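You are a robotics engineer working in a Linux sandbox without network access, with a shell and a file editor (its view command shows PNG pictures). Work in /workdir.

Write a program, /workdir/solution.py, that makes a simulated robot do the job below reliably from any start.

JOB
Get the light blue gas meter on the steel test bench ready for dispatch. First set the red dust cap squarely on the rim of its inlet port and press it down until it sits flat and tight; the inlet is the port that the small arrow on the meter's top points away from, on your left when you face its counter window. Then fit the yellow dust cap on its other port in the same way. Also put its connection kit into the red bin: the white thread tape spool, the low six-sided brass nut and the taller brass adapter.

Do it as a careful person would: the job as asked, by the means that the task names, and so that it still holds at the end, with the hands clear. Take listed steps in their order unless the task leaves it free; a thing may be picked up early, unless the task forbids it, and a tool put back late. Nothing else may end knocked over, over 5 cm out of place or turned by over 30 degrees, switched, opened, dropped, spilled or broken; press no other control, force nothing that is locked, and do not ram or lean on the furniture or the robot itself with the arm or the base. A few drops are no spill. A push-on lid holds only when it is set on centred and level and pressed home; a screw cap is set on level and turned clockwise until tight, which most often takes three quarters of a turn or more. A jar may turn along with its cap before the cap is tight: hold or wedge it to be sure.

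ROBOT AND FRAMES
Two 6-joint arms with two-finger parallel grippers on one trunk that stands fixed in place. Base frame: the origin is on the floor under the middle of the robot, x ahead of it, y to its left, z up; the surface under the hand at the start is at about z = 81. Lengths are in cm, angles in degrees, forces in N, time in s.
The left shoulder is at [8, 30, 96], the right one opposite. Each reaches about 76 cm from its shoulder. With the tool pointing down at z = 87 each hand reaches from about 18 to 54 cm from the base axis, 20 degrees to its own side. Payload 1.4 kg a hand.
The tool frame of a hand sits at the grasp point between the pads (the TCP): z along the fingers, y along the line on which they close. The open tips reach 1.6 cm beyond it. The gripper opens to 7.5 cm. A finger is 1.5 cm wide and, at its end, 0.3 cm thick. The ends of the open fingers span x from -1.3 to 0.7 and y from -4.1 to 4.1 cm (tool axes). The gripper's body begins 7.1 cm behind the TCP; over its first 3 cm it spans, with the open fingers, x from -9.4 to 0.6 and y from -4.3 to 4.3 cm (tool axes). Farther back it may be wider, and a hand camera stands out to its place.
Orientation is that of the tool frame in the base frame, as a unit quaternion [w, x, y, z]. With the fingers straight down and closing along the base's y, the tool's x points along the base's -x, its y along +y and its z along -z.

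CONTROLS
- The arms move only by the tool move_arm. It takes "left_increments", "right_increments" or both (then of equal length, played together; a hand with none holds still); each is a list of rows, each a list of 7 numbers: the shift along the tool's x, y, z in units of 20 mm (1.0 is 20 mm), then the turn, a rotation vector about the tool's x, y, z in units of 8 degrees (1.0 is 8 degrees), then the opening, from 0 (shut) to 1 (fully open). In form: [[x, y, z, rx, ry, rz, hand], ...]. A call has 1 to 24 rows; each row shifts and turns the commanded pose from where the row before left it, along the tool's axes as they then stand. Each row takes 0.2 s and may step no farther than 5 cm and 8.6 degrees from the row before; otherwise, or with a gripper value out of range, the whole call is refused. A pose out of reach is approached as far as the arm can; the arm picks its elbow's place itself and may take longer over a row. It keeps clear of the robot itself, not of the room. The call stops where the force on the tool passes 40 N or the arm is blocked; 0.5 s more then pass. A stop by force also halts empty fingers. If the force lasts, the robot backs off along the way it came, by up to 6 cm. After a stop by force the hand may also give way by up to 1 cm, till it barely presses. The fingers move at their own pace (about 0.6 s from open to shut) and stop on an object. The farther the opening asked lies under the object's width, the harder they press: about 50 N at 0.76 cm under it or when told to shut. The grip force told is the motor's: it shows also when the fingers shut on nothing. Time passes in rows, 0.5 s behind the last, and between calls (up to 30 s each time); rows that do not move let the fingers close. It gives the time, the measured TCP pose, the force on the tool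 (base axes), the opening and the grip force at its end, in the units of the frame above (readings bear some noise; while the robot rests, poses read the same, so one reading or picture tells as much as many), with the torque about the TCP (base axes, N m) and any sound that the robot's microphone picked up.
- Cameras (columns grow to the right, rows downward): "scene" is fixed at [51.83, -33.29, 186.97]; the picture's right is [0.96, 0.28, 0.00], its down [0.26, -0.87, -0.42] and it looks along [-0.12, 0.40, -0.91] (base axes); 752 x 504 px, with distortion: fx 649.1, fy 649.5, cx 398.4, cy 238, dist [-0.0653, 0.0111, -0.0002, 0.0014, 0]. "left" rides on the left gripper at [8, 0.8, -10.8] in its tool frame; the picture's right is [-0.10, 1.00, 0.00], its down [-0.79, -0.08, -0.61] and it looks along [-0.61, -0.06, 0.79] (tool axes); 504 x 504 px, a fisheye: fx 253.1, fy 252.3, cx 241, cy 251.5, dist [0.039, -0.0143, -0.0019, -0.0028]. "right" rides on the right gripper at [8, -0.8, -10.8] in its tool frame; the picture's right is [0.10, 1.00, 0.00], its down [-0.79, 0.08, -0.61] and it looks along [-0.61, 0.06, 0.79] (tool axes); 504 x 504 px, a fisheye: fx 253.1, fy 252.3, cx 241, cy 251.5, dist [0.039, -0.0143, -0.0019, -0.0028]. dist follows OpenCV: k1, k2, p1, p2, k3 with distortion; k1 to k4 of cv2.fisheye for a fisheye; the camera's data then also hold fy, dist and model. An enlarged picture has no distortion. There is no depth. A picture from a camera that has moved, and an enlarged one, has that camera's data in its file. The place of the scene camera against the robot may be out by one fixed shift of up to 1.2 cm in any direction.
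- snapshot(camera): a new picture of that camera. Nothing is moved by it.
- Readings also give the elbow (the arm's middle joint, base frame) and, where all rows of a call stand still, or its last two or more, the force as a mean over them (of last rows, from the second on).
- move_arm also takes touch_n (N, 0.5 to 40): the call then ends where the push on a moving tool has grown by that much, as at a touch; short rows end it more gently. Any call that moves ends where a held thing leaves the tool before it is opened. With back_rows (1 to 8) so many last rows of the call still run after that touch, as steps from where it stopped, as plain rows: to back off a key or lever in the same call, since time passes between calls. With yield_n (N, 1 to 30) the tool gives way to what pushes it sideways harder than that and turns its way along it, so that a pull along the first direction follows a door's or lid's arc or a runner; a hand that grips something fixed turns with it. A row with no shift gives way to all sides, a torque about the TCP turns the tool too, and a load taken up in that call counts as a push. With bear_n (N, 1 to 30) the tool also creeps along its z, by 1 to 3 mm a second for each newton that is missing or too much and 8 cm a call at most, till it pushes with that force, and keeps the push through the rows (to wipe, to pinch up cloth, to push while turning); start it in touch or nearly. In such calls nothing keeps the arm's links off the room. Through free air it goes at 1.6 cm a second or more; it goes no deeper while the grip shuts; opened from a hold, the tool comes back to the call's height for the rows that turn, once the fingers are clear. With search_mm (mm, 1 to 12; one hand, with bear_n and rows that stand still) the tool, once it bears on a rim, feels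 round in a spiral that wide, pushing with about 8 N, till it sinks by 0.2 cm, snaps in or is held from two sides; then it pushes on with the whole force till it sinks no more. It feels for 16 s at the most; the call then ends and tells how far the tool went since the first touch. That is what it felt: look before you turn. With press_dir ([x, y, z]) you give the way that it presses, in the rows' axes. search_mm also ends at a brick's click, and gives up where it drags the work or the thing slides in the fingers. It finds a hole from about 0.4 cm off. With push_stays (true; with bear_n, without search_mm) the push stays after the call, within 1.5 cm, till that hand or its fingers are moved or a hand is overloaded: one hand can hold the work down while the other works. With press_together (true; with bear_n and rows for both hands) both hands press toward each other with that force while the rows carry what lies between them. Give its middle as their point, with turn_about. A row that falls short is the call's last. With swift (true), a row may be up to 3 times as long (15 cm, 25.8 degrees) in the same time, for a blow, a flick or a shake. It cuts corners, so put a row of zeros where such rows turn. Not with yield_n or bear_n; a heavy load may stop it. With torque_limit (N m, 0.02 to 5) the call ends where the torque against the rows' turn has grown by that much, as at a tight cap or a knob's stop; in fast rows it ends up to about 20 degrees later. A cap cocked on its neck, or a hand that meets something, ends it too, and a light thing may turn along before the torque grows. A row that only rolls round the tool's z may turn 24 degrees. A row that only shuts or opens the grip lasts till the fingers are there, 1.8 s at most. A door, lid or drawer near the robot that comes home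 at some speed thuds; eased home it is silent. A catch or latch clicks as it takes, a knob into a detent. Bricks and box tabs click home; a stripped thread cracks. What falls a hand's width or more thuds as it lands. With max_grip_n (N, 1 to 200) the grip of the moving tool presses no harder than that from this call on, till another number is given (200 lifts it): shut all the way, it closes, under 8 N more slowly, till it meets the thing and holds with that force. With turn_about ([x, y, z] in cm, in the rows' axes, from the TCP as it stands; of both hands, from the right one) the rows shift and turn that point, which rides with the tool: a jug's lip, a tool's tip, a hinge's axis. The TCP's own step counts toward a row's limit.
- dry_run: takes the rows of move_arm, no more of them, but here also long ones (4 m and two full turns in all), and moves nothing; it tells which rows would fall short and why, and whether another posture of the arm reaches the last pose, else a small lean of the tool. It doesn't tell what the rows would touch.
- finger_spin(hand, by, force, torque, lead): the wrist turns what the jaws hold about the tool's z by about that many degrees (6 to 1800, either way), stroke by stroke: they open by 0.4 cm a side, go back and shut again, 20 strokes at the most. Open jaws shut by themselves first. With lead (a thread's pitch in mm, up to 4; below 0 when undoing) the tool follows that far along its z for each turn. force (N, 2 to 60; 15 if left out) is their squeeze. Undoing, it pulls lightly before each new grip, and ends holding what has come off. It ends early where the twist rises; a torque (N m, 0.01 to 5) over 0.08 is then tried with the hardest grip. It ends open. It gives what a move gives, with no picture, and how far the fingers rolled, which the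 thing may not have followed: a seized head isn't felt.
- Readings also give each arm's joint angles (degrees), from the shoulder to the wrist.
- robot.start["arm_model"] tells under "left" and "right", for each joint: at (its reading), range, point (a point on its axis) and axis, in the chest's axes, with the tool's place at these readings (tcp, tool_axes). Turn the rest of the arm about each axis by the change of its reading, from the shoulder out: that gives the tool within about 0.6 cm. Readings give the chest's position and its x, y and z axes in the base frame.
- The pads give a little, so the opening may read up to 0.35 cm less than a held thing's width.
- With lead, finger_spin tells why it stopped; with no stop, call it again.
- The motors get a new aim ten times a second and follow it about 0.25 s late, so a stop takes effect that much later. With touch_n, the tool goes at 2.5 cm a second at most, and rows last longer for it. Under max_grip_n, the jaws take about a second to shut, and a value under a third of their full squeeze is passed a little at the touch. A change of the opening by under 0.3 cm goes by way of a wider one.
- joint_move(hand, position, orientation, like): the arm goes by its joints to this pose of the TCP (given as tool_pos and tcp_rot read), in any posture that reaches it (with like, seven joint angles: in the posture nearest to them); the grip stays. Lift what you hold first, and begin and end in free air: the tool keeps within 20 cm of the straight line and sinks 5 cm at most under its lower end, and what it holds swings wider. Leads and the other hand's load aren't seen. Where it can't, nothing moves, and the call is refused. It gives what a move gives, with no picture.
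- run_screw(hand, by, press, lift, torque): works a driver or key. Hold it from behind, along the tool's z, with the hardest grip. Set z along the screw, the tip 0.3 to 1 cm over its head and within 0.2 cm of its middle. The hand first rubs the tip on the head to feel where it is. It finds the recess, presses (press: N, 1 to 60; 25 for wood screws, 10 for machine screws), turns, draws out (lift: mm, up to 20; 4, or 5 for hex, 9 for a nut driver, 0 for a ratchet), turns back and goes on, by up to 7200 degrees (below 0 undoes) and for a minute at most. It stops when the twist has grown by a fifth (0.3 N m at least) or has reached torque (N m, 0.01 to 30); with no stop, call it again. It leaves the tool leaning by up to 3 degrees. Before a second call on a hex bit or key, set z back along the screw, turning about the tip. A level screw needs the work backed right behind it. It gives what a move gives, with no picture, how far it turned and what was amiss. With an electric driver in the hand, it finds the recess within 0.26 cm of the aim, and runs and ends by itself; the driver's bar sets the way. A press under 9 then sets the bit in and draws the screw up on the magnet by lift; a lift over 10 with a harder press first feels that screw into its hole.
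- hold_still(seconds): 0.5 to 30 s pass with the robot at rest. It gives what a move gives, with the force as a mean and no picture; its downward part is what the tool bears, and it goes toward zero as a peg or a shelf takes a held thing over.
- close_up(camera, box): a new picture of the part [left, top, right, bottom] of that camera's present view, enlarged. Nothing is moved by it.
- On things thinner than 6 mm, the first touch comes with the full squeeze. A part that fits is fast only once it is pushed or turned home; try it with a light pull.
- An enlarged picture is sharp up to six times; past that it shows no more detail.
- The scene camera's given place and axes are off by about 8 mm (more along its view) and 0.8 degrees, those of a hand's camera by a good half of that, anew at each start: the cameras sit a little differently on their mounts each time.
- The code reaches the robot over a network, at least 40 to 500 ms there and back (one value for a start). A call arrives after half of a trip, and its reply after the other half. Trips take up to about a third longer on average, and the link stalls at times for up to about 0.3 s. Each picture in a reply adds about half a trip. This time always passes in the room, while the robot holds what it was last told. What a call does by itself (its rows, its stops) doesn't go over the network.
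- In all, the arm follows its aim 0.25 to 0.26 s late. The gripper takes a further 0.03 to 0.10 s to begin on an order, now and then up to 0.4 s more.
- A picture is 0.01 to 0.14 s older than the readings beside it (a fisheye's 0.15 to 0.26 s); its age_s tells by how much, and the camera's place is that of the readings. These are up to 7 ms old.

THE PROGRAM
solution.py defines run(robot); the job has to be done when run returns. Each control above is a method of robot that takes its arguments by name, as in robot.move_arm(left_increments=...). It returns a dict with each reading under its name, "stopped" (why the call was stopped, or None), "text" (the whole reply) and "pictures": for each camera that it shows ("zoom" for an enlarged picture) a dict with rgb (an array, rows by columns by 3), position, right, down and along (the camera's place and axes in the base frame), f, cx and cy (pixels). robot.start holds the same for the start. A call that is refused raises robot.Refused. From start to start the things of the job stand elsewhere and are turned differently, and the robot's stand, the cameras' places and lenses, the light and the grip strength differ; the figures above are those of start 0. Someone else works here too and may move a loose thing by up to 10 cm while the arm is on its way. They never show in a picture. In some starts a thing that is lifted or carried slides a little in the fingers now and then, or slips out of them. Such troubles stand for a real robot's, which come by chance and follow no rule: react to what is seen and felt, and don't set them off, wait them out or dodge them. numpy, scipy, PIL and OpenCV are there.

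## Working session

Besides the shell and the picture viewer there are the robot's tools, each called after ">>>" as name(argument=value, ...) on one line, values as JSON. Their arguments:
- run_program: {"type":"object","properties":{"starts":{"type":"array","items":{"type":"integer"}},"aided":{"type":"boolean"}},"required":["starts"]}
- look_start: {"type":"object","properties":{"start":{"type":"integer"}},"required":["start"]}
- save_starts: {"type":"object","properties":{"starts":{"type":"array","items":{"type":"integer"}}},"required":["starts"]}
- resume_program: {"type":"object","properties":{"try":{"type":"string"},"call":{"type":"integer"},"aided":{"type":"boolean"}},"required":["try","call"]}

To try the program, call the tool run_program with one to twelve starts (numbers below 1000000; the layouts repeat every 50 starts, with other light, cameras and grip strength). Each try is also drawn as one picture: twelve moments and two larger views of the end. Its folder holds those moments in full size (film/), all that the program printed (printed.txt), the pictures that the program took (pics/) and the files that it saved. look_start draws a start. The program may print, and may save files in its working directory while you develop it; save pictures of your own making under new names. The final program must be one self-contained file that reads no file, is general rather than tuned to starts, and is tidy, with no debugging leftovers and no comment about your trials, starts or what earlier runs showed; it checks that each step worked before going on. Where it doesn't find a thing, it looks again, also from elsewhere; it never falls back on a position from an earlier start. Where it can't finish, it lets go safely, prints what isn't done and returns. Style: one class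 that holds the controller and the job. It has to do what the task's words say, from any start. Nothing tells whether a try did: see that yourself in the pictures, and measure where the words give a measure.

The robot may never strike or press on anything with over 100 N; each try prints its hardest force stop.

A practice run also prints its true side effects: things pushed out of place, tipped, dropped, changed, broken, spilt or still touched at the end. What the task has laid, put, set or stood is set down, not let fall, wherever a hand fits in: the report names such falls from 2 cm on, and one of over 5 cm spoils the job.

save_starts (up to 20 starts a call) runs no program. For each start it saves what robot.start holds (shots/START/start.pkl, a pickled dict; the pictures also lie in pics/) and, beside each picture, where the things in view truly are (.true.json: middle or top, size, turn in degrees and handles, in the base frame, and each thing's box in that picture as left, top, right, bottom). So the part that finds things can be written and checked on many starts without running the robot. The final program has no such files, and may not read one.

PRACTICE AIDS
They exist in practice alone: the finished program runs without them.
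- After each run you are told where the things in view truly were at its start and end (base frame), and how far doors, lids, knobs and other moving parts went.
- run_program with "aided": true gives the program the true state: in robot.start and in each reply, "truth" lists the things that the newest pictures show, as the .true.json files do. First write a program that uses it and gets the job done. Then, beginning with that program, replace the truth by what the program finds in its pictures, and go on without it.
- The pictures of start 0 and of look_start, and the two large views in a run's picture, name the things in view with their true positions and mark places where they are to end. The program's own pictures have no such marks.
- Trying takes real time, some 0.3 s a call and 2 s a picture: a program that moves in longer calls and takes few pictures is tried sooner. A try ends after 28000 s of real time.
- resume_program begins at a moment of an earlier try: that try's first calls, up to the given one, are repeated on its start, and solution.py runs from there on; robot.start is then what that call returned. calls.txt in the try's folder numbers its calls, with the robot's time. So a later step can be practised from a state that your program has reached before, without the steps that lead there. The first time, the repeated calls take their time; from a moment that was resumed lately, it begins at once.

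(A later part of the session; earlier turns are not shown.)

View /workdir/runs/012_start17/film.png

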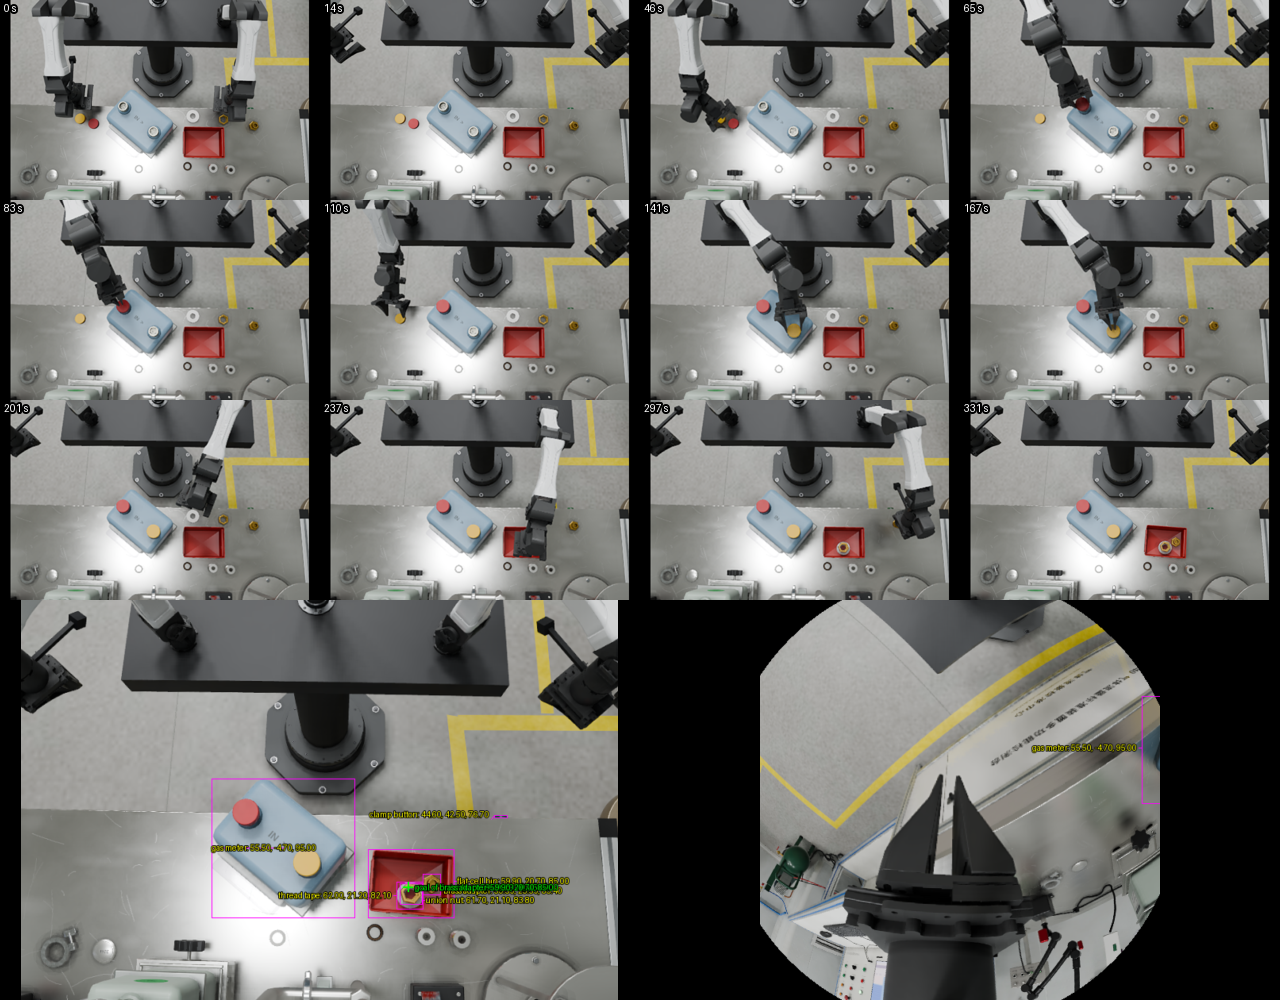

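>>> run_program(starts=[0,1,2,3,4,5], aided=true)

```text
start 0: the program ran to its end; ended at 763 s after 436 calls; force stops 0; side effects: none; picture: runs/013_start0/film.png
truly, at the start (base frame, cm): gas meter middle [52.0, -7.0, 95.0], turned 16.0 degrees; thread tape middle [45.1, 13.1, 81.7], turned 47.0 degrees; flat-cell bin middle [59.0, 16.0, 85.0], turned 0.0 degrees; union nut middle [42.2, 30.9, 81.9], turned -73.0 degrees; brass adapter middle [52.3, 34.0, 83.0], turned -51.0 degrees; dust cap middle [46.0, -32.0, 81.8], turned -90.0 degrees; dust cap middle [48.0, -26.0, 81.8], turned -90.0 degrees; clamp button middle [39.6, 42.5, 76.7], slid to -0.0 (shut 0.0, open 0.4); jack knob middle [69.5, -23.0, 85.2], turned to 1079.3 degrees (shut 0.0, open 1080.0); flow nozzle middle [69.5, 27.0, 83.1], turned -90.0 degrees; left flap latch middle [41.4, 36.8, 58.4], slid to 0.0 (shut 0.0, open 2.0); flow nozzle middle [69.0, 20.0, 83.1], turned -70.0 degrees; worn gasket middle [68.5, 10.0, 81.1], turned -90.0 degrees; gasket middle [70.0, -10.0, 81.1], turned -90.0 degrees; jack plate middle [82.0, -23.0, 89.7], slid to 2.4 (shut 0.0, open 2.4); clamp ram middle [79.0, 46.5, 94.5], slid to 0.0 (shut -0.1, open 3.4)
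truly, at the end (base frame, cm): gas meter middle [52.0, -7.0, 95.0], turned 16.0 degrees; thread tape middle [60.7, 16.3, 82.1], turned 9.0 degrees; flat-cell bin middle [58.9, 16.5, 85.0], turned -1.0 degrees; union nut middle [43.3, -24.0, 81.9], turned -13.0 degrees; brass adapter middle [57.1, 20.8, 83.4], turned 121.0 degrees; clamp button middle [39.6, 42.5, 76.7], slid to -0.0 (shut 0.0, open 0.4)
truly, parts that move: clamp button slides from 0 (shut) to 4 (open) mm: -0 at the start, -0 to -0 on the way, -0 at the end; jack knob turns from 0 (shut) to 1080 (open) degrees: 1079.3 at the start, 1079.3 to 1079.3 on the way, 1079.3 at the end; left flap latch slides from 0 (shut) to 20 (open) mm: 0 at the start, 0 to 0 on the way, 0 at the end; jack plate slides from 0 (shut) to 24 (open) mm: 24 at the start, 24 to 24 on the way, 24 at the end; clamp ram slides from -1 (shut) to 34 (open) mm: 0 at the start, 0 to 0 on the way, 0 at the end; jack link turns from -10 (shut) to 1 (open) degrees: -0 at the start, -0 to -0 on the way, -0 at the end; jack link turns from -10 (shut) to 1 (open) degrees: -0 at the start, -0 to -0 on the way, -0 at the end; pipe sealing head slides from 0 (shut) to 9 (open) mm: 3.3 at the start, 3.3 to 3.3 on the way, 3.3 at the end
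done: red cap on the inlet
done: yellow cap on the outlet
tape into the bin: a pose is out of reach
done: tape into the bin
nut into the bin: the nut is no longer where it was
nut into the bin: the nut is no longer where it was
nut into the bin: the nut is no longer where it was
nut into the bin: the nut is no longer where it was
NOT DONE: nut into the bin
adapter into the bin: a pose is out of reach
adapter into the bin: a pose is out of reach
adapter into the bin: stopped in row 5 (left hand): the held thing left the tool; the commanded pose is now the measured one
adapter into the bin: the adapter is nowhere to be seen
NOT DONE: adapter into the bin

start 1: the program ran to its end; ended at 510 s after 303 calls; force stops 2, the hardest at 40 N; side effects: none; picture: runs/013_start1/film.png
truly, at the start (base frame, cm): gas meter middle [58.1, -2.9, 95.0], turned 76.0 degrees; thread tape middle [50.0, 26.2, 81.7], turned 50.0 degrees; flat-cell bin middle [64.0, 27.2, 85.0], turned 0.0 degrees; union nut middle [52.3, 49.8, 81.9], turned -156.0 degrees; brass adapter middle [65.0, 40.3, 83.0], turned -158.0 degrees; dust cap middle [51.0, -32.0, 81.8], turned -90.0 degrees; dust cap middle [53.0, -26.0, 81.8], turned -90.0 degrees; clamp button middle [44.6, 42.5, 76.7], slid to -0.0 (shut 0.0, open 0.4); left flap latch middle [46.4, 36.8, 58.4], slid to 0.0 (shut 0.0, open 2.0); flow nozzle middle [74.0, 31.2, 83.1], turned -70.0 degrees; jack knob middle [74.5, -23.0, 85.2], turned to 1079.3 degrees (shut 0.0, open 1080.0); worn gasket middle [73.5, 21.2, 81.1], turned -90.0 degrees; flow nozzle middle [74.5, 38.2, 83.1], turned -90.0 degrees; blanking cap middle [75.0, -42.0, 81.3], turned -90.0 degrees; pipe clamp middle [74.9, -51.2, 81.7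], turned 110.0 degrees
truly, at the end (base frame, cm): gas meter middle [58.0, -2.9, 95.0], turned 76.0 degrees; thread tape middle [46.9, 25.3, 81.7], turned 17.0 degrees; flat-cell bin middle [65.8, 27.3, 85.0], turned -2.0 degrees; union nut middle [68.5, 26.0, 82.3], turned -157.0 degrees; brass adapter middle [64.4, 22.9, 83.4], turned 86.0 degrees; clamp button middle [44.6, 42.5, 76.7], slid to -0.0 (shut 0.0, open 0.4)
truly, parts that move: clamp button slides from 0 (shut) to 4 (open) mm: -0 at the start, -0 to -0 on the way, -0 at the end; left flap latch slides from 0 (shut) to 20 (open) mm: 0 at the start, 0 to 0 on the way, 0 at the end; jack knob turns from 0 (shut) to 1080 (open) degrees: 1079.3 at the start, 1079.3 to 1079.3 on the way, 1079.3 at the end; pick-up head turns from 0 (shut) to 50 (open) degrees: 0 at the start, 0 to 0 on the way, 0 at the end; jack plate slides from 0 (shut) to 24 (open) mm: 24 at the start, 24 to 24 on the way, 24 at the end; pipe sealing head slides from 0 (shut) to 9 (open) mm: 3.3 at the start, 3.3 to 3.3 on the way, 3.3 at the end; jack link turns from -10 (shut) to 1 (open) degrees: -0 at the start, -0 to -0 on the way, -0 at the end; jack link turns from -10 (shut) to 1 (open) degrees: -0 at the start, -0 to -0 on the way, -0 at the end
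done: red cap on the inlet
done: yellow cap on the outlet
tape into the bin: stopped in row 1 (left hand): the force on the tool passed its limit at 40 N (the readings are from after the stop); the commanded pose is now the measured one
tape into the bin: the fingers missed the tape
tape into the bin: the fingers missed the tape
tape into the bin: stopped in row 1 (left hand): the force on the tool passed its limit at 40 N (the readings are from after the stop); the commanded pose is now the measured one
NOT DONE: tape into the bin
done: nut into the bin
adapter into the bin: a pose is out of reach
adapter into the bin: the fingers missed the adapter
done: adapter into the bin

start 2: the program ran to its end; ended at 800 s after 409 calls; force stops 0; side effects: none; picture: runs/013_start2/film.png
truly, at the start (base frame, cm): gas meter middle [62.2, 0.3, 95.0], turned -179.0 degrees; thread tape middle [51.1, 15.5, 81.7], turned -147.0 degrees; flat-cell bin middle [64.0, 23.3, 85.0], turned 0.0 degrees; union nut middle [58.7, 39.9, 81.9], turned 55.0 degrees; brass adapter middle [51.4, 45.8, 83.0], turned -44.0 degrees; dust cap middle [51.0, -32.0, 81.8], turned -90.0 degrees; dust cap middle [53.0, -26.0, 81.8], turned -90.0 degrees; clamp button middle [44.6, 42.5, 76.7], slid to -0.0 (shut 0.0, open 0.4); left flap latch middle [46.4, 36.8, 58.4], slid to 0.0 (shut 0.0, open 2.0); flow nozzle middle [74.0, 27.3, 83.1], turned -70.0 degrees; flow nozzle middle [74.5, 34.3, 83.1], turned -90.0 degrees; jack knob middle [74.5, -23.0, 85.2], turned to 1079.3 degrees (shut 0.0, open 1080.0); worn gasket middle [73.5, 17.3, 81.1], turned -90.0 degrees; blanking cap middle [75.0, -42.0, 81.3], turned -90.0 degrees; pipe clamp middle [74.9, -51.2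, 81.7], turned 110.0 degrees
truly, at the end (base frame, cm): gas meter middle [62.1, 0.3, 95.0], turned -179.0 degrees; thread tape middle [66.4, 18.4, 82.1], turned -157.0 degrees; flat-cell bin middle [63.5, 16.9, 85.0], turned 0.0 degrees; union nut middle [66.3, 18.3, 83.8], turned -20.0 degrees; brass adapter middle [51.0, 43.8, 83.0], turned 11.0 degrees; clamp button middle [44.6, 42.5, 76.7], slid to -0.0 (shut 0.0, open 0.4); dust cap middle [55.4, -24.1, 81.8], turned -75.0 degrees
truly, parts that move: clamp button slides from 0 (shut) to 4 (open) mm: -0 at the start, -0 to -0 on the way, -0 at the end; left flap latch slides from 0 (shut) to 20 (open) mm: 0 at the start, 0 to 0 on the way, 0 at the end; jack knob turns from 0 (shut) to 1080 (open) degrees: 1079.3 at the start, 1079.3 to 1079.3 on the way, 1079.3 at the end; pipe sealing head slides from 0 (shut) to 9 (open) mm: 3.3 at the start, 3.3 to 3.3 on the way, 3.3 at the end; pick-up head turns from 0 (shut) to 50 (open) degrees: 0 at the start, 0 to 0 on the way, 0 at the end; jack plate slides from 0 (shut) to 24 (open) mm: 24 at the start, 24 to 24 on the way, 24 at the end; jack link turns from -10 (shut) to 1 (open) degrees: -0 at the start, -0 to -0 on the way, -0 at the end; jack link turns from -10 (shut) to 1 (open) degrees: -0 at the start, -0 to -0 on the way, -0 at the end
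red cap on the inlet: there is no room for the hand at the inlet
red cap on the inlet: the red cap is no longer where it was
red cap on the inlet: there is no room for the hand at the red cap
red cap on the inlet: there is no room for the hand at the red cap
NOT DONE: red cap on the inlet
yellow cap on the outlet: stopped in row 12 (right hand): the arm was blocked (hand on something outside); the commanded pose is now the measured one
yellow cap on the outlet: the arm did not arrive
yellow cap on the outlet: the arm did not arrive
yellow cap on the outlet: the fingers missed the yellow cap
NOT DONE: yellow cap on the outlet
tape into the bin: the arm did not arrive
tape into the bin: a pose is out of reach
done: tape into the bin
nut into the bin: the arm did not arrive
done: nut into the bin
adapter into the bin: there is no room for the hand at the bin
adapter into the bin: there is no room for the hand at the bin
adapter into the bin: there is no room for the hand at the bin
adapter into the bin: there is no room for the hand at the bin
NOT DONE: adapter into the bin

start 3: the program ran to its end; ended at 616 s after 338 calls; force stops 0; side effects: none; picture: runs/013_start3/film.png
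truly, at the start (base frame, cm): gas meter middle [51.7, -2.4, 95.0], turned 160.0 degrees; thread tape middle [43.0, 35.6, 81.7], turned 131.0 degrees; flat-cell bin middle [61.9, 25.0, 85.0], turned 0.0 degrees; union nut middle [48.5, 22.3, 81.9], turned -84.0 degrees; brass adapter middle [47.2, 48.7, 83.0], turned -55.0 degrees; dust cap middle [46.0, -27.0, 81.8], turned -90.0 degrees; dust cap middle [48.0, -21.0, 81.8], turned -90.0 degrees; clamp button middle [39.6, 47.5, 76.7], slid to -0.0 (shut 0.0, open 0.4); blanking cap middle [70.0, -37.0, 81.3], turned -90.0 degrees; jack knob middle [69.5, -18.0, 85.2], turned to 1079.3 degrees (shut 0.0, open 1080.0); left flap latch middle [41.4, 41.8, 58.4], slid to 0.0 (shut 0.0, open 2.0); flow nozzle middle [71.9, 29.0, 83.1], turned -70.0 degrees; flow nozzle middle [72.4, 36.0, 83.1], turned -90.0 degrees; pipe clamp middle [69.9, -46.2, 81.7], turned 110.0 degrees; worn gasket middle [71.4, 19.0, 81.1], turned -90.0 degrees; jack link middle [82.0, -24.6, 86.2], turned to -0.0 degrees (shut -10.0, open 1.0)
truly, at the end (base frame, cm): gas meter middle [51.7, -2.4, 95.0], turned 160.0 degrees; thread tape middle [64.6, 25.0, 82.1], turned 23.0 degrees; flat-cell bin middle [62.5, 25.4, 85.0], turned 1.0 degrees; union nut middle [64.6, 25.2, 83.8], turned -146.0 degrees; brass adapter middle [45.4, 48.5, 83.0], turned 55.0 degrees
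truly, parts that move: clamp button slides from 0 (shut) to 4 (open) mm: -0 at the start, -0 to -0 on the way, -0 at the end; jack knob turns from 0 (shut) to 1080 (open) degrees: 1079.3 at the start, 1079.3 to 1079.3 on the way, 1079.3 at the end; left flap latch slides from 0 (shut) to 20 (open) mm: 0 at the start, 0 to 0 on the way, 0 at the end; jack link turns from -10 (shut) to 1 (open) degrees: -0 at the start, -0 to -0 on the way, -0 at the end; right flap latch slides from 0 (shut) to 20 (open) mm: 0 at the start, 0 to 0 on the way, 0 at the end; jack plate slides from 0 (shut) to 24 (open) mm: 24 at the start, 24 to 24 on the way, 24 at the end; pipe sealing head slides from 0 (shut) to 9 (open) mm: 3.3 at the start, 3.3 to 3.3 on the way, 3.3 at the end; pick-up head turns from 0 (shut) to 50 (open) degrees: 0 at the start, 0 to 0 on the way, 0 at the end
done: red cap on the inlet
done: yellow cap on the outlet
tape into the bin: a pose is out of reach
done: tape into the bin
nut into the bin: a pose is out of reach
done: nut into the bin
adapter into the bin: a pose is out of reach
adapter into the bin: a pose is out of reach
adapter into the bin: the fingers missed the adapter
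adapter into the bin: a pose is out of reach
NOT DONE: adapter into the bin

start 4: the program ran to its end; ended at 764 s after 449 calls; force stops 0; side effects: none; picture: runs/013_start4/film.png
truly, at the start (base frame, cm): gas meter middle [59.5, -13.7, 95.0], turned -62.0 degrees; thread tape middle [54.3, 11.3, 81.7], turned -158.0 degrees; flat-cell bin middle [66.6, 14.6, 85.0], turned 174.0 degrees; union nut middle [53.9, 26.1, 81.9], turned -67.0 degrees; brass adapter middle [66.1, 37.7, 83.0], turned 116.0 degrees; clamp button middle [49.6, 37.5, 76.7], slid to -0.0 (shut 0.0, open 0.4); dust cap middle [56.0, -37.0, 81.8], turned -90.0 degrees; dust cap middle [58.0, -31.0, 81.8], turned -90.0 degrees; left flap latch middle [51.4, 31.8, 58.4], slid to 0.0 (shut 0.0, open 2.0); jack knob middle [79.5, -28.0, 85.2], turned to 1079.3 degrees (shut 0.0, open 1080.0); flow nozzle middle [79.5, 21.0, 83.1], turned -90.0 degrees; flow nozzle middle [79.0, 14.0, 83.1], turned -70.0 degrees; gasket middle [80.0, -16.0, 81.1], turned -90.0 degrees; blanking cap middle [80.0, -47.0, 81.3], turned -90.0 degrees
truly, at the end (base frame, cm): gas meter middle [59.5, -13.7, 95.0], turned -62.0 degrees; thread tape middle [55.7, 11.7, 81.7], turned 19.0 degrees; flat-cell bin middle [66.9, 14.6, 85.0], turned 174.0 degrees; union nut middle [55.9, 28.2, 81.9], turned 13.0 degrees; brass adapter middle [69.9, 12.2, 83.4], turned 51.0 degrees; clamp button middle [49.6, 37.5, 76.7], slid to -0.0 (shut 0.0, open 0.4)
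truly, parts that move: clamp button slides from 0 (shut) to 4 (open) mm: -0 at the start, -0 to -0 on the way, -0 at the end; left flap latch slides from 0 (shut) to 20 (open) mm: 0 at the start, 0 to 0 on the way, 0 at the end; jack knob turns from 0 (shut) to 1080 (open) degrees: 1079.3 at the start, 1079.3 to 1079.3 on the way, 1079.3 at the end; pipe sealing head slides from 0 (shut) to 9 (open) mm: 3.3 at the start, 3.3 to 3.3 on the way, 3.3 at the end; jack plate slides from 0 (shut) to 24 (open) mm: 24 at the start, 24 to 24 on the way, 24 at the end; jack link turns from -10 (shut) to 1 (open) degrees: -0 at the start, -0 to -0 on the way, -0 at the end; pick-up head turns from 0 (shut) to 50 (open) degrees: 0 at the start, 0 to 0 on the way, 0 at the end; right flap latch slides from 0 (shut) to 20 (open) mm: 0 at the start, 0 to 0 on the way, 0 at the end
done: red cap on the inlet
done: yellow cap on the outlet
tape into the bin: there is no room for the hand at the bin
tape into the bin: there is no room for the hand at the bin
tape into the bin: there is no room for the hand at the bin
tape into the bin: there is no room for the hand at the bin
NOT DONE: tape into the bin
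nut into the bin: there is no room for the hand at the bin
nut into the bin: there is no room for the hand at the bin
nut into the bin: there is no room for the hand at the bin
nut into the bin: there is no room for the hand at the bin
NOT DONE: nut into the bin
adapter into the bin: a pose is out of reach
done: adapter into the bin

start 5: the program ran to its end; ended at 768 s after 455 calls; force stops 0; side effects: none; picture: runs/013_start5/film.png
truly, at the start (base frame, cm): gas meter middle [58.5, -11.1, 95.0], turned -90.0 degrees; thread tape middle [47.7, 10.5, 81.7], turned 102.0 degrees; flat-cell bin middle [61.7, 13.4, 85.0], turned -9.0 degrees; union nut middle [48.4, 33.4, 81.9], turned 49.0 degrees; brass adapter middle [67.6, 25.9, 83.0], turned 21.0 degrees; dust cap middle [51.0, -32.0, 81.8], turned -90.0 degrees; dust cap middle [53.0, -26.0, 81.8], turned -90.0 degrees; clamp button middle [44.6, 42.5, 76.7], slid to -0.0 (shut 0.0, open 0.4); left flap latch middle [46.4, 36.8, 58.4], slid to 0.0 (shut 0.0, open 2.0); flow nozzle middle [74.5, 24.9, 83.1], turned -90.0 degrees; jack knob middle [74.5, -23.0, 85.2], turned to 1079.3 degrees (shut 0.0, open 1080.0); flow nozzle middle [74.0, 17.9, 83.1], turned -70.0 degrees; blanking cap middle [75.0, -42.0, 81.3], turned -90.0 degrees; gasket middle [75.0, -12.1, 81.1], turned -90.0 degrees; pipe clamp middle [74.9, -51.2, 81.7], turned 110.0 degrees; worn gasket middle [73.5, 7.9, 81.1], turned -90.0 degrees
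truly, at the end (base frame, cm): gas meter middle [58.5, -11.1, 95.0], turned -90.0 degrees; thread tape middle [65.2, 12.8, 82.1], turned 92.0 degrees; flat-cell bin middle [62.5, 13.5, 85.0], turned -9.0 degrees; union nut middle [50.9, 36.2, 81.9], turned -170.0 degrees; brass adapter middle [62.3, 8.8, 83.4], turned 70.0 degrees; clamp button middle [44.6, 42.5, 76.7], slid to -0.0 (shut 0.0, open 0.4)
truly, parts that move: clamp button slides from 0 (shut) to 4 (open) mm: -0 at the start, -0 to -0 on the way, -0 at the end; left flap latch slides from 0 (shut) to 20 (open) mm: 0 at the start, 0 to 0 on the way, 0 at the end; jack knob turns from 0 (shut) to 1080 (open) degrees: 1079.3 at the start, 1079.3 to 1079.3 on the way, 1079.3 at the end; pick-up head turns from 0 (shut) to 50 (open) degrees: 0 at the start, 0 to 0 on the way, 0 at the end; jack plate slides from 0 (shut) to 24 (open) mm: 24 at the start, 24 to 24 on the way, 24 at the end; pipe sealing head slides from 0 (shut) to 9 (open) mm: 3.3 at the start, 3.3 to 3.3 on the way, 3.3 at the end; test bench flap turns from 0 (shut) to 88 (open) degrees: -0 at the start, -0 to -0 on the way, -0 at the end; pick-up arm turns from 0 (shut) to 75 (open) degrees: 0 at the start, 0 to 0 on the way, 0 at the end
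done: red cap on the inlet
done: yellow cap on the outlet
tape into the bin: the arm did not arrive
tape into the bin: the arm did not arrive
done: tape into the bin
nut into the bin: there is no room for the hand at the bin
nut into the bin: there is no room for the hand at the bin
nut into the bin: the arm did not arrive
while getting clear: the arm did not arrive
nut into the bin: there is no room for the hand at the nut
NOT DONE: nut into the bin
adapter into the bin: the fingers missed the adapter
done: adapter into the bin
```

```bash
cd /workdir; awk '/== stow tape/{p=1} p' runs/013_start0/log.txt | grep -v "skew\|best" | cut -c1-170 | head -120
```

```text
[206 331] == stow tape
[206 331] == locate bin left
[208 340] travel r at [ 23.24 -46.94  98.98] tilt 2 hd -43 op 0.85
[210 347] travel l at [50.6  18.19 99.96] tilt 26 hd -14 op 4.61
[211 347]   fit#58 bin hand [58.61 15.41 79.45] yaw 3 lean [ 0.7 -0.8] sup 0.54 shown 1.0 err [-0.39 -0.59 -1.55] tyaw 0.0 ttilt 0
[211 347] == locate tape left
[212 353] travel l at [39.87 15.15 93.29] tilt 25 hd -23 op 4.61
[213 353]   fit#59 tape hand [44.29 12.93 80.06] yaw -0 lean [ 1.9 -3.4] sup 0.78 shown 1.0 err [-0.81 -0.17 -0.94] tyaw 47.0 ttilt 0
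[213 353] == pick left tape
[214 357] travel l at [43.88 13.75 88.14] tilt 25 hd -20 op 7.49
[215 357]   fit#60 tape hand [44.93 13.46 80.32] yaw 2 lean [ 1.  -1.8] sup 0.72 shown 1.0 err [-0.17  0.36 -0.68] tyaw 47.0 ttilt 0
[217 360]   creep 2 l at [44.74 13.72 85.13] tilt 25 hd -15 op 7.49 miss [ 0.09  0.07 -0.08] lead [-0.2 -0.3 -0.4  0.   0.1  0.1]
[219 362]   creep 2 l at [44.68 13.68 82.24] tilt 25 hd -15 op 7.49 miss [0.03 0.03 0.03] lead [-0.1  0.8 -0.1 -0.9  0.  -0. ]
[220 364] fingers l at [44.87 13.61 82.24] tilt 25 hd -15 op 4.94
[221 366]   creep 1 l at [44.75 13.62 87.94] tilt 25 hd -15 op 4.85 miss [-0.12  0.01 -0.3 ] lead [-0.1 -0.9 -0.3  0.1  0.2  0.1]
[221 366] == locate bin left
[222 368] travel l at [49.51 16.32 96.  ] tilt 32 hd -16 op 4.85
[223 368]   fit#61 bin hand [59.9  16.75 79.7 ] yaw 2 lean [0.7 1.4] sup 0.44 shown 1.0 err [ 0.9   0.75 -1.3 ] tyaw 0.0 ttilt 0
tape into the bin: a pose is out of reach
[223 368] == recover
[224 372]   creep 1 l at [ 49.33  16.38 102.06] tilt 32 hd -16 op 4.85 miss [-0.18  0.06  0.06] lead [-0.1  1.  -1.1  0.5  0.   0.2]
[225 375] travel l at [46.32 12.55 92.49] tilt 25 hd -87 op 4.85
[225 375] == put left
[226 376]   creep 1 l at [46.24 12.22 92.29] tilt 25 hd -88 op 4.85 miss [0.07 0.01 0.19] lead [ 0.3  0.6  0.6 -0.6 -0.5  0.4]
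[227 378]   creep 1 l at [46.02 12.13 86.16] tilt 25 hd -88 op 4.85 miss [-0.15 -0.08  0.06] lead [ 0.2  0.8  0.3 -0.6 -0.4  0.4]
[229 380]   creep 2 l at [46.13 12.25 83.07] tilt 26 hd -88 op 4.85 miss [-0.04  0.04  0.27] lead [ 0.1  1.6  0.1 -1.  -0.2  0. ]
[230 382] fingers l at [46.26 12.21 82.88] tilt 26 hd -88 op 5.78
[231 385]   creep 1 l at [46.31 12.17 93.66] tilt 26 hd -88 op 5.78 miss [ 0.05 -0.04 -0.22] lead [ 0.1 -0.8 -0.3  0.4 -0.1  0.2]
[231 385] == stow tape
[231 385] == locate bin left
[232 388] travel l at [52.53 18.1  98.19] tilt 26 hd -24 op 5.78
[233 388]   fit#62 bin hand [59.37 16.5  80.05] yaw 3 lean [ 0.3 -0.5] sup 0.55 shown 1.0 err [ 0.37  0.5  -0.95] tyaw 0.0 ttilt 0
[233 388] == locate tape left
[234 394] travel l at [42.03 14.23 92.87] tilt 25 hd -44 op 5.78
[235 394]   fit#63 tape hand [45.92 11.42 80.48] yaw -0 lean [ 1.6 -0.9] sup 0.81 shown 1.0 err [-0.18  0.02 -0.52] tyaw -23.0 ttilt 0
[235 394] == pick left tape
[236 398] travel l at [45.7  11.88 88.71] tilt 33 hd -20 op 7.5
[237 398]   fit#64 tape hand [46.06 11.74 80.23] yaw 0 lean [-0.3 -1. ] sup 0.75 shown 1.0 err [-0.04  0.34 -0.77] tyaw -23.0 ttilt 0
[238 400]   creep 1 l at [45.52 11.93 85.05] tilt 32 hd -20 op 7.5 miss [-0.13  0.04 -0.03] lead [-0.2  0.4  0.5 -0.9 -0.2  0.2]
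[240 402]   creep 2 l at [45.69 12.   82.07] tilt 33 hd -20 op 7.49 miss [ 0.04  0.11 -0.01] lead [ 0.3  0.7  0.4 -0.8  0.  -0. ]
[241 404] fingers l at [45.75 11.85 82.08] tilt 33 hd -20 op 5.28
[242 406]   creep 1 l at [45.61 11.89 87.76] tilt 33 hd -20 op 5.28 miss [-0.14  0.04 -0.32] lead [ 0.  -0.7 -0.7  0.4 -0.2 -0.1]
[242 406] == locate bin left
[243 411] travel l at [52.   17.78 98.32] tilt 26 hd -24 op 5.28
[244 411]   fit#65 bin hand [59.36 16.79 80.18] yaw 3 lean [-0.5  0.5] sup 0.52 shown 1.0 err [ 0.36  0.79 -0.82] tyaw 0.0 ttilt 0
[245 415] travel l at [59.84 16.49 93.5 ] tilt 33 hd 13 op 5.28
[246 415]   fit#66 bin hand [59.37 16.83 80.09] yaw 3 lean [-2.   0.3] sup 0.57 shown 1.0 err [ 0.37  0.83 -0.91] tyaw 0.0 ttilt 0
[246 415] == put left
[247 418]   creep 1 l at [59.81 16.32 91.19] tilt 33 hd 13 op 5.28 miss [-0.17 -0.05 -0.04] lead [ 0.1 -0.  -0.5  0.1  0.3  0.2]
[248 420]   creep 1 l at [59.94 16.45 85.54] tilt 33 hd 13 op 5.28 miss [-0.04  0.08  0.31] lead [-0.1  0.9  0.2 -0.4  0.1 -0.3]
[251 424]   creep 3 l at [60.41 16.22 82.48] tilt 34 hd 13 op 5.28 miss [ 0.43 -0.15  0.55] lead [-0.2  2.2  0.9  0.5 -0.6  0. ]
[252 425] fingers l at [60.61 16.28 82.46] tilt 35 hd 13 op 6.15
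[253 429]   creep 1 l at [60.17 16.27 93.01] tilt 34 hd 13 op 6.16 miss [-0.44 -0.01 -0.45] lead [-0.2 -0.6 -0.7  0.6 -0.4 -0.1]
done: tape into the bin
[253 429] == stow nut
[253 429] == locate bin left
[254 432] travel l at [52.31 17.94 97.74] tilt 26 hd -24 op 6.16
[255 432]   fit#67 bin hand [59.6  17.14 80.16] yaw 3 lean [-0.4  0.1] sup 0.54 shown 1.0 err [ 0.5   0.84 -0.84] tyaw 0.0 ttilt 0
[255 432] == locate nut left
[257 439] travel l at [36.77 29.83 93.2 ] tilt 25 hd 2 op 6.16
[258 439]   fit#68 nut hand [44.8  27.71 83.02] yaw 10 lean [0.2 0.1] sup 0.15 shown 1.0 err [ 1.5  51.71  2.02] tyaw -13.0 ttilt 0
[260 439]   fit#69 nut hand [35.71 36.25 81.37] yaw 32 lean [ 0.2 -0.3] sup 0.20 shown 1.0 err [-7.59 60.25  0.37] tyaw -13.0 ttilt 0
[261 439]   fit#70 nut hand [52.83 34.73 80.38] yaw 8 lean [ 0.1 -0.5] sup 0.23 shown 1.0 err [ 9.53 58.73 -0.62] tyaw -13.0 ttilt 0
[262 439]   fit#71 nut hand [71.72 27.88 80.64] yaw -0 lean [1.2 0.3] sup 0.33 shown 1.0 err [28.42 51.88 -0.36] tyaw -13.0 ttilt 0
[263 439]   fit#72 nut hand [60.11 68.19 81.09] yaw 54 lean [-0.4  0.8] sup 0.20 shown 1.0 err [16.81 92.19  0.09] tyaw -13.0 ttilt 0
[263 439] == survey ['nut']
[264 448] travel l at [23.05 46.84 99.02] tilt 4 hd 46 op 6.16
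[265 449] travel r at [ 23.07 -46.93  99.04] tilt 2 hd -43 op 0.85
[267 449]   fit#73 nut scene [51.46 35.36 81.4 ] yaw 38 lean [ 0. -0.] sup 0.45 shown 1.0 err [ 8.16 59.36  0.4 ] tyaw -13.0 ttilt 0
[268 449]   fit#74 nut scene [59.18  6.42 80.94] yaw 6 lean [0. 0.] sup 0.14 shown 1.0 err [15.88 30.42 -0.06] tyaw -13.0 ttilt 0
[269 449]   fit#75 nut scene [45.77 68.89 81.1 ] yaw 31 lean [0. 0.] sup 0.26 shown 1.0 err [ 2.47 92.89  0.1 ] tyaw -13.0 ttilt 0
[270 449]   fit#76 nut scene [64.67 70.62 82.66] yaw 22 lean [-0.  0.] sup 0.14 shown 1.0 err [21.37 94.62  1.66] tyaw -13.0 ttilt 0
[271 452] travel l at [23.01 46.89 99.02] tilt 4 hd 47 op 6.16
[272 454] travel r at [ 23.07 -46.93  99.04] tilt 2 hd -43 op 0.85
[274 463] travel l at [31.63 18.45 99.84] tilt 47 hd 37 op 6.16
[275 463]   fit#77 nut hand [53.31 38.57 79.01] yaw 40 lean [-2.4 -0.7] sup 0.45 shown 1.0 err [10.01 62.57 -1.99] tyaw -13.0 ttilt 0
[275 463] == pick left nut
[277 471] travel l at [52.92 38.08 87.43] tilt 31 hd 60 op 6.48
[278 471]   fit#78 nut hand [53.15 40.68 79.79] yaw 41 lean [-0.1  0.3] sup 0.09 shown 1.0 err [ 9.85 64.68 -1.21] tyaw -13.0 ttilt 0
nut into the bin: the nut is no longer where it was
[278 471] == recover
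[279 473] fingers l at [52.95 38.09 87.38] tilt 31 hd 60 op 7.45
[280 476]   creep 1 l at [52.87 38.   93.06] tilt 30 hd 60 op 7.45 miss [-0.08 -0.09 -0.32] lead [-0.1 -0.6 -0.8  0.5 -0.2 -0. ]
[280 476] == stow nut
[280 476] == locate bin left
[281 479] travel l at [52.33 18.35 98.53] tilt 26 hd -23 op 7.45
[282 479]   fit#79 bin hand [59.55 16.72 79.95] yaw 3 lean [0.6 0.9] sup 0.53 shown 1.0 err [ 0.45  0.42 -1.05] tyaw 0.0 ttilt 0
[282 479] == locate nut left
[283 484] travel l at [49.   38.66 92.03] tilt 33 hd -29 op 7.45
[284 484]   fit#80 nut hand [52.24 35.67 82.18] yaw 36 lean [-0.1 -0. ] sup 0.03 shown 1.0 err [ 8.94 59.67  1.18] tyaw -13.0 ttilt 0
[286 484]   fit#81 nut hand [45.12 34.72 79.83] yaw 30 lean [ 0.5 -1.3] sup 0.42 shown 1.0 err [ 1.82 58.72 -1.17] tyaw -13.0 ttilt 0
[287 484]   fit#82 nut hand [74.09 25.77 81.02] yaw 31 lean [ 0.1 -0.2] sup 0.30 shown 1.0 err [30.79 49.77  0.02] tyaw -13.0 ttilt 0
[288 484]   fit#83 nut hand [ 89.09 -24.83  82.53] yaw 1 lean [-0.1  1.4] sup 0.17 shown 1.0 err [45.79 -0.83  1.53] tyaw -13.0 ttilt 0
[289 484]   fit#84 nut hand [ 93.61 -31.81  81.63] yaw 1 lean [-1.2  1.4] sup 0.17 shown 1.0 err [50.31 -7.81  0.63] tyaw -13.0 ttilt 0
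[289 484] == pick left nut
[290 492] travel l at [44.86 34.56 87.58] tilt 29 hd 20 op 6.49
[291 492]   fit#85 nut hand [44.18 36.52 80.65] yaw 29 lean [ 0.6 -1.2] sup 0.27 shown 1.0 err [ 0.88 60.52 -0.35] tyaw -13.0 ttilt 0
nut into the bin: the nut is no longer where it was
[291 492] == recover
[292 494] fingers l at [44.82 34.56 87.54] tilt 29 hd 20 op 7.5
[293 496]   creep 1 l at [44.95 34.53 93.52] tilt 29 hd 20 op 7.5 miss [ 0.13 -0.03 -0.02] lead [-0.2 -1.  -0.1  0.2 -0.3 -0.1]
[293 496] == stow nut
[293 496] == locate bin left
[294 502] travel l at [52.15 18.   98.29] tilt 27 hd -23 op 7.5
[295 502]   fit#86 bin hand [59.62 16.9  80.09] yaw 4 lean [ 0.1 -0.3] sup 0.54 shown 1.0 err [ 0.52  0.6  -0.91] tyaw 0.0 ttilt 0
[295 502] == locate nut left
[297 509] travel l at [40.92 32.22 91.53] tilt 26 hd 7 op 7.5
[298 509]   fit#87 nut hand [44.55 37.26 80.12] yaw 30 lean [-0.4  0.2] sup 0.41 shown 1.0 err [ 1.25 61.26 -0.88] tyaw -13.0 ttilt 0
[298 509] == pick left nut
[299 512] travel l at [43.91 37.23 88.15] tilt 30 hd -30 op 6.49
[300 512]   fit#88 nut hand [45.37 35.7  80.12] yaw 34 lean [-2.3  0.8] sup 0.31 shown 1.0 err [ 2.07 59.7  -0.88] tyaw -13.0 ttilt 0
nut into the bin: the nut is no longer where it was
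[300 512] == recover
[301 515] fingers l at [44.02 37.26 88.19] tilt 30 hd -30 op 7.47
[302 517]   creep 1 l at [44.13 37.27 94.05] tilt 30 hd -30 op 7.47 miss [ 0.11  0.01 -0.14] lead [-0.5 -0.8 -0.4  0.4 -0.5 -0.2]
[302 517] == stow nut
[302 517] == locate bin left
[303 522] travel l at [52.22 18.04 98.41] tilt 26 hd -24 op 7.47
[304 522]   fit#89 bin hand [59.85 16.8  79.92] yaw 3 lean [0.6 0.1] sup 0.47 shown 1.0 err [ 0.75  0.5  -1.08] tyaw 0.0 ttilt 0
[304 522] == locate nut left
```

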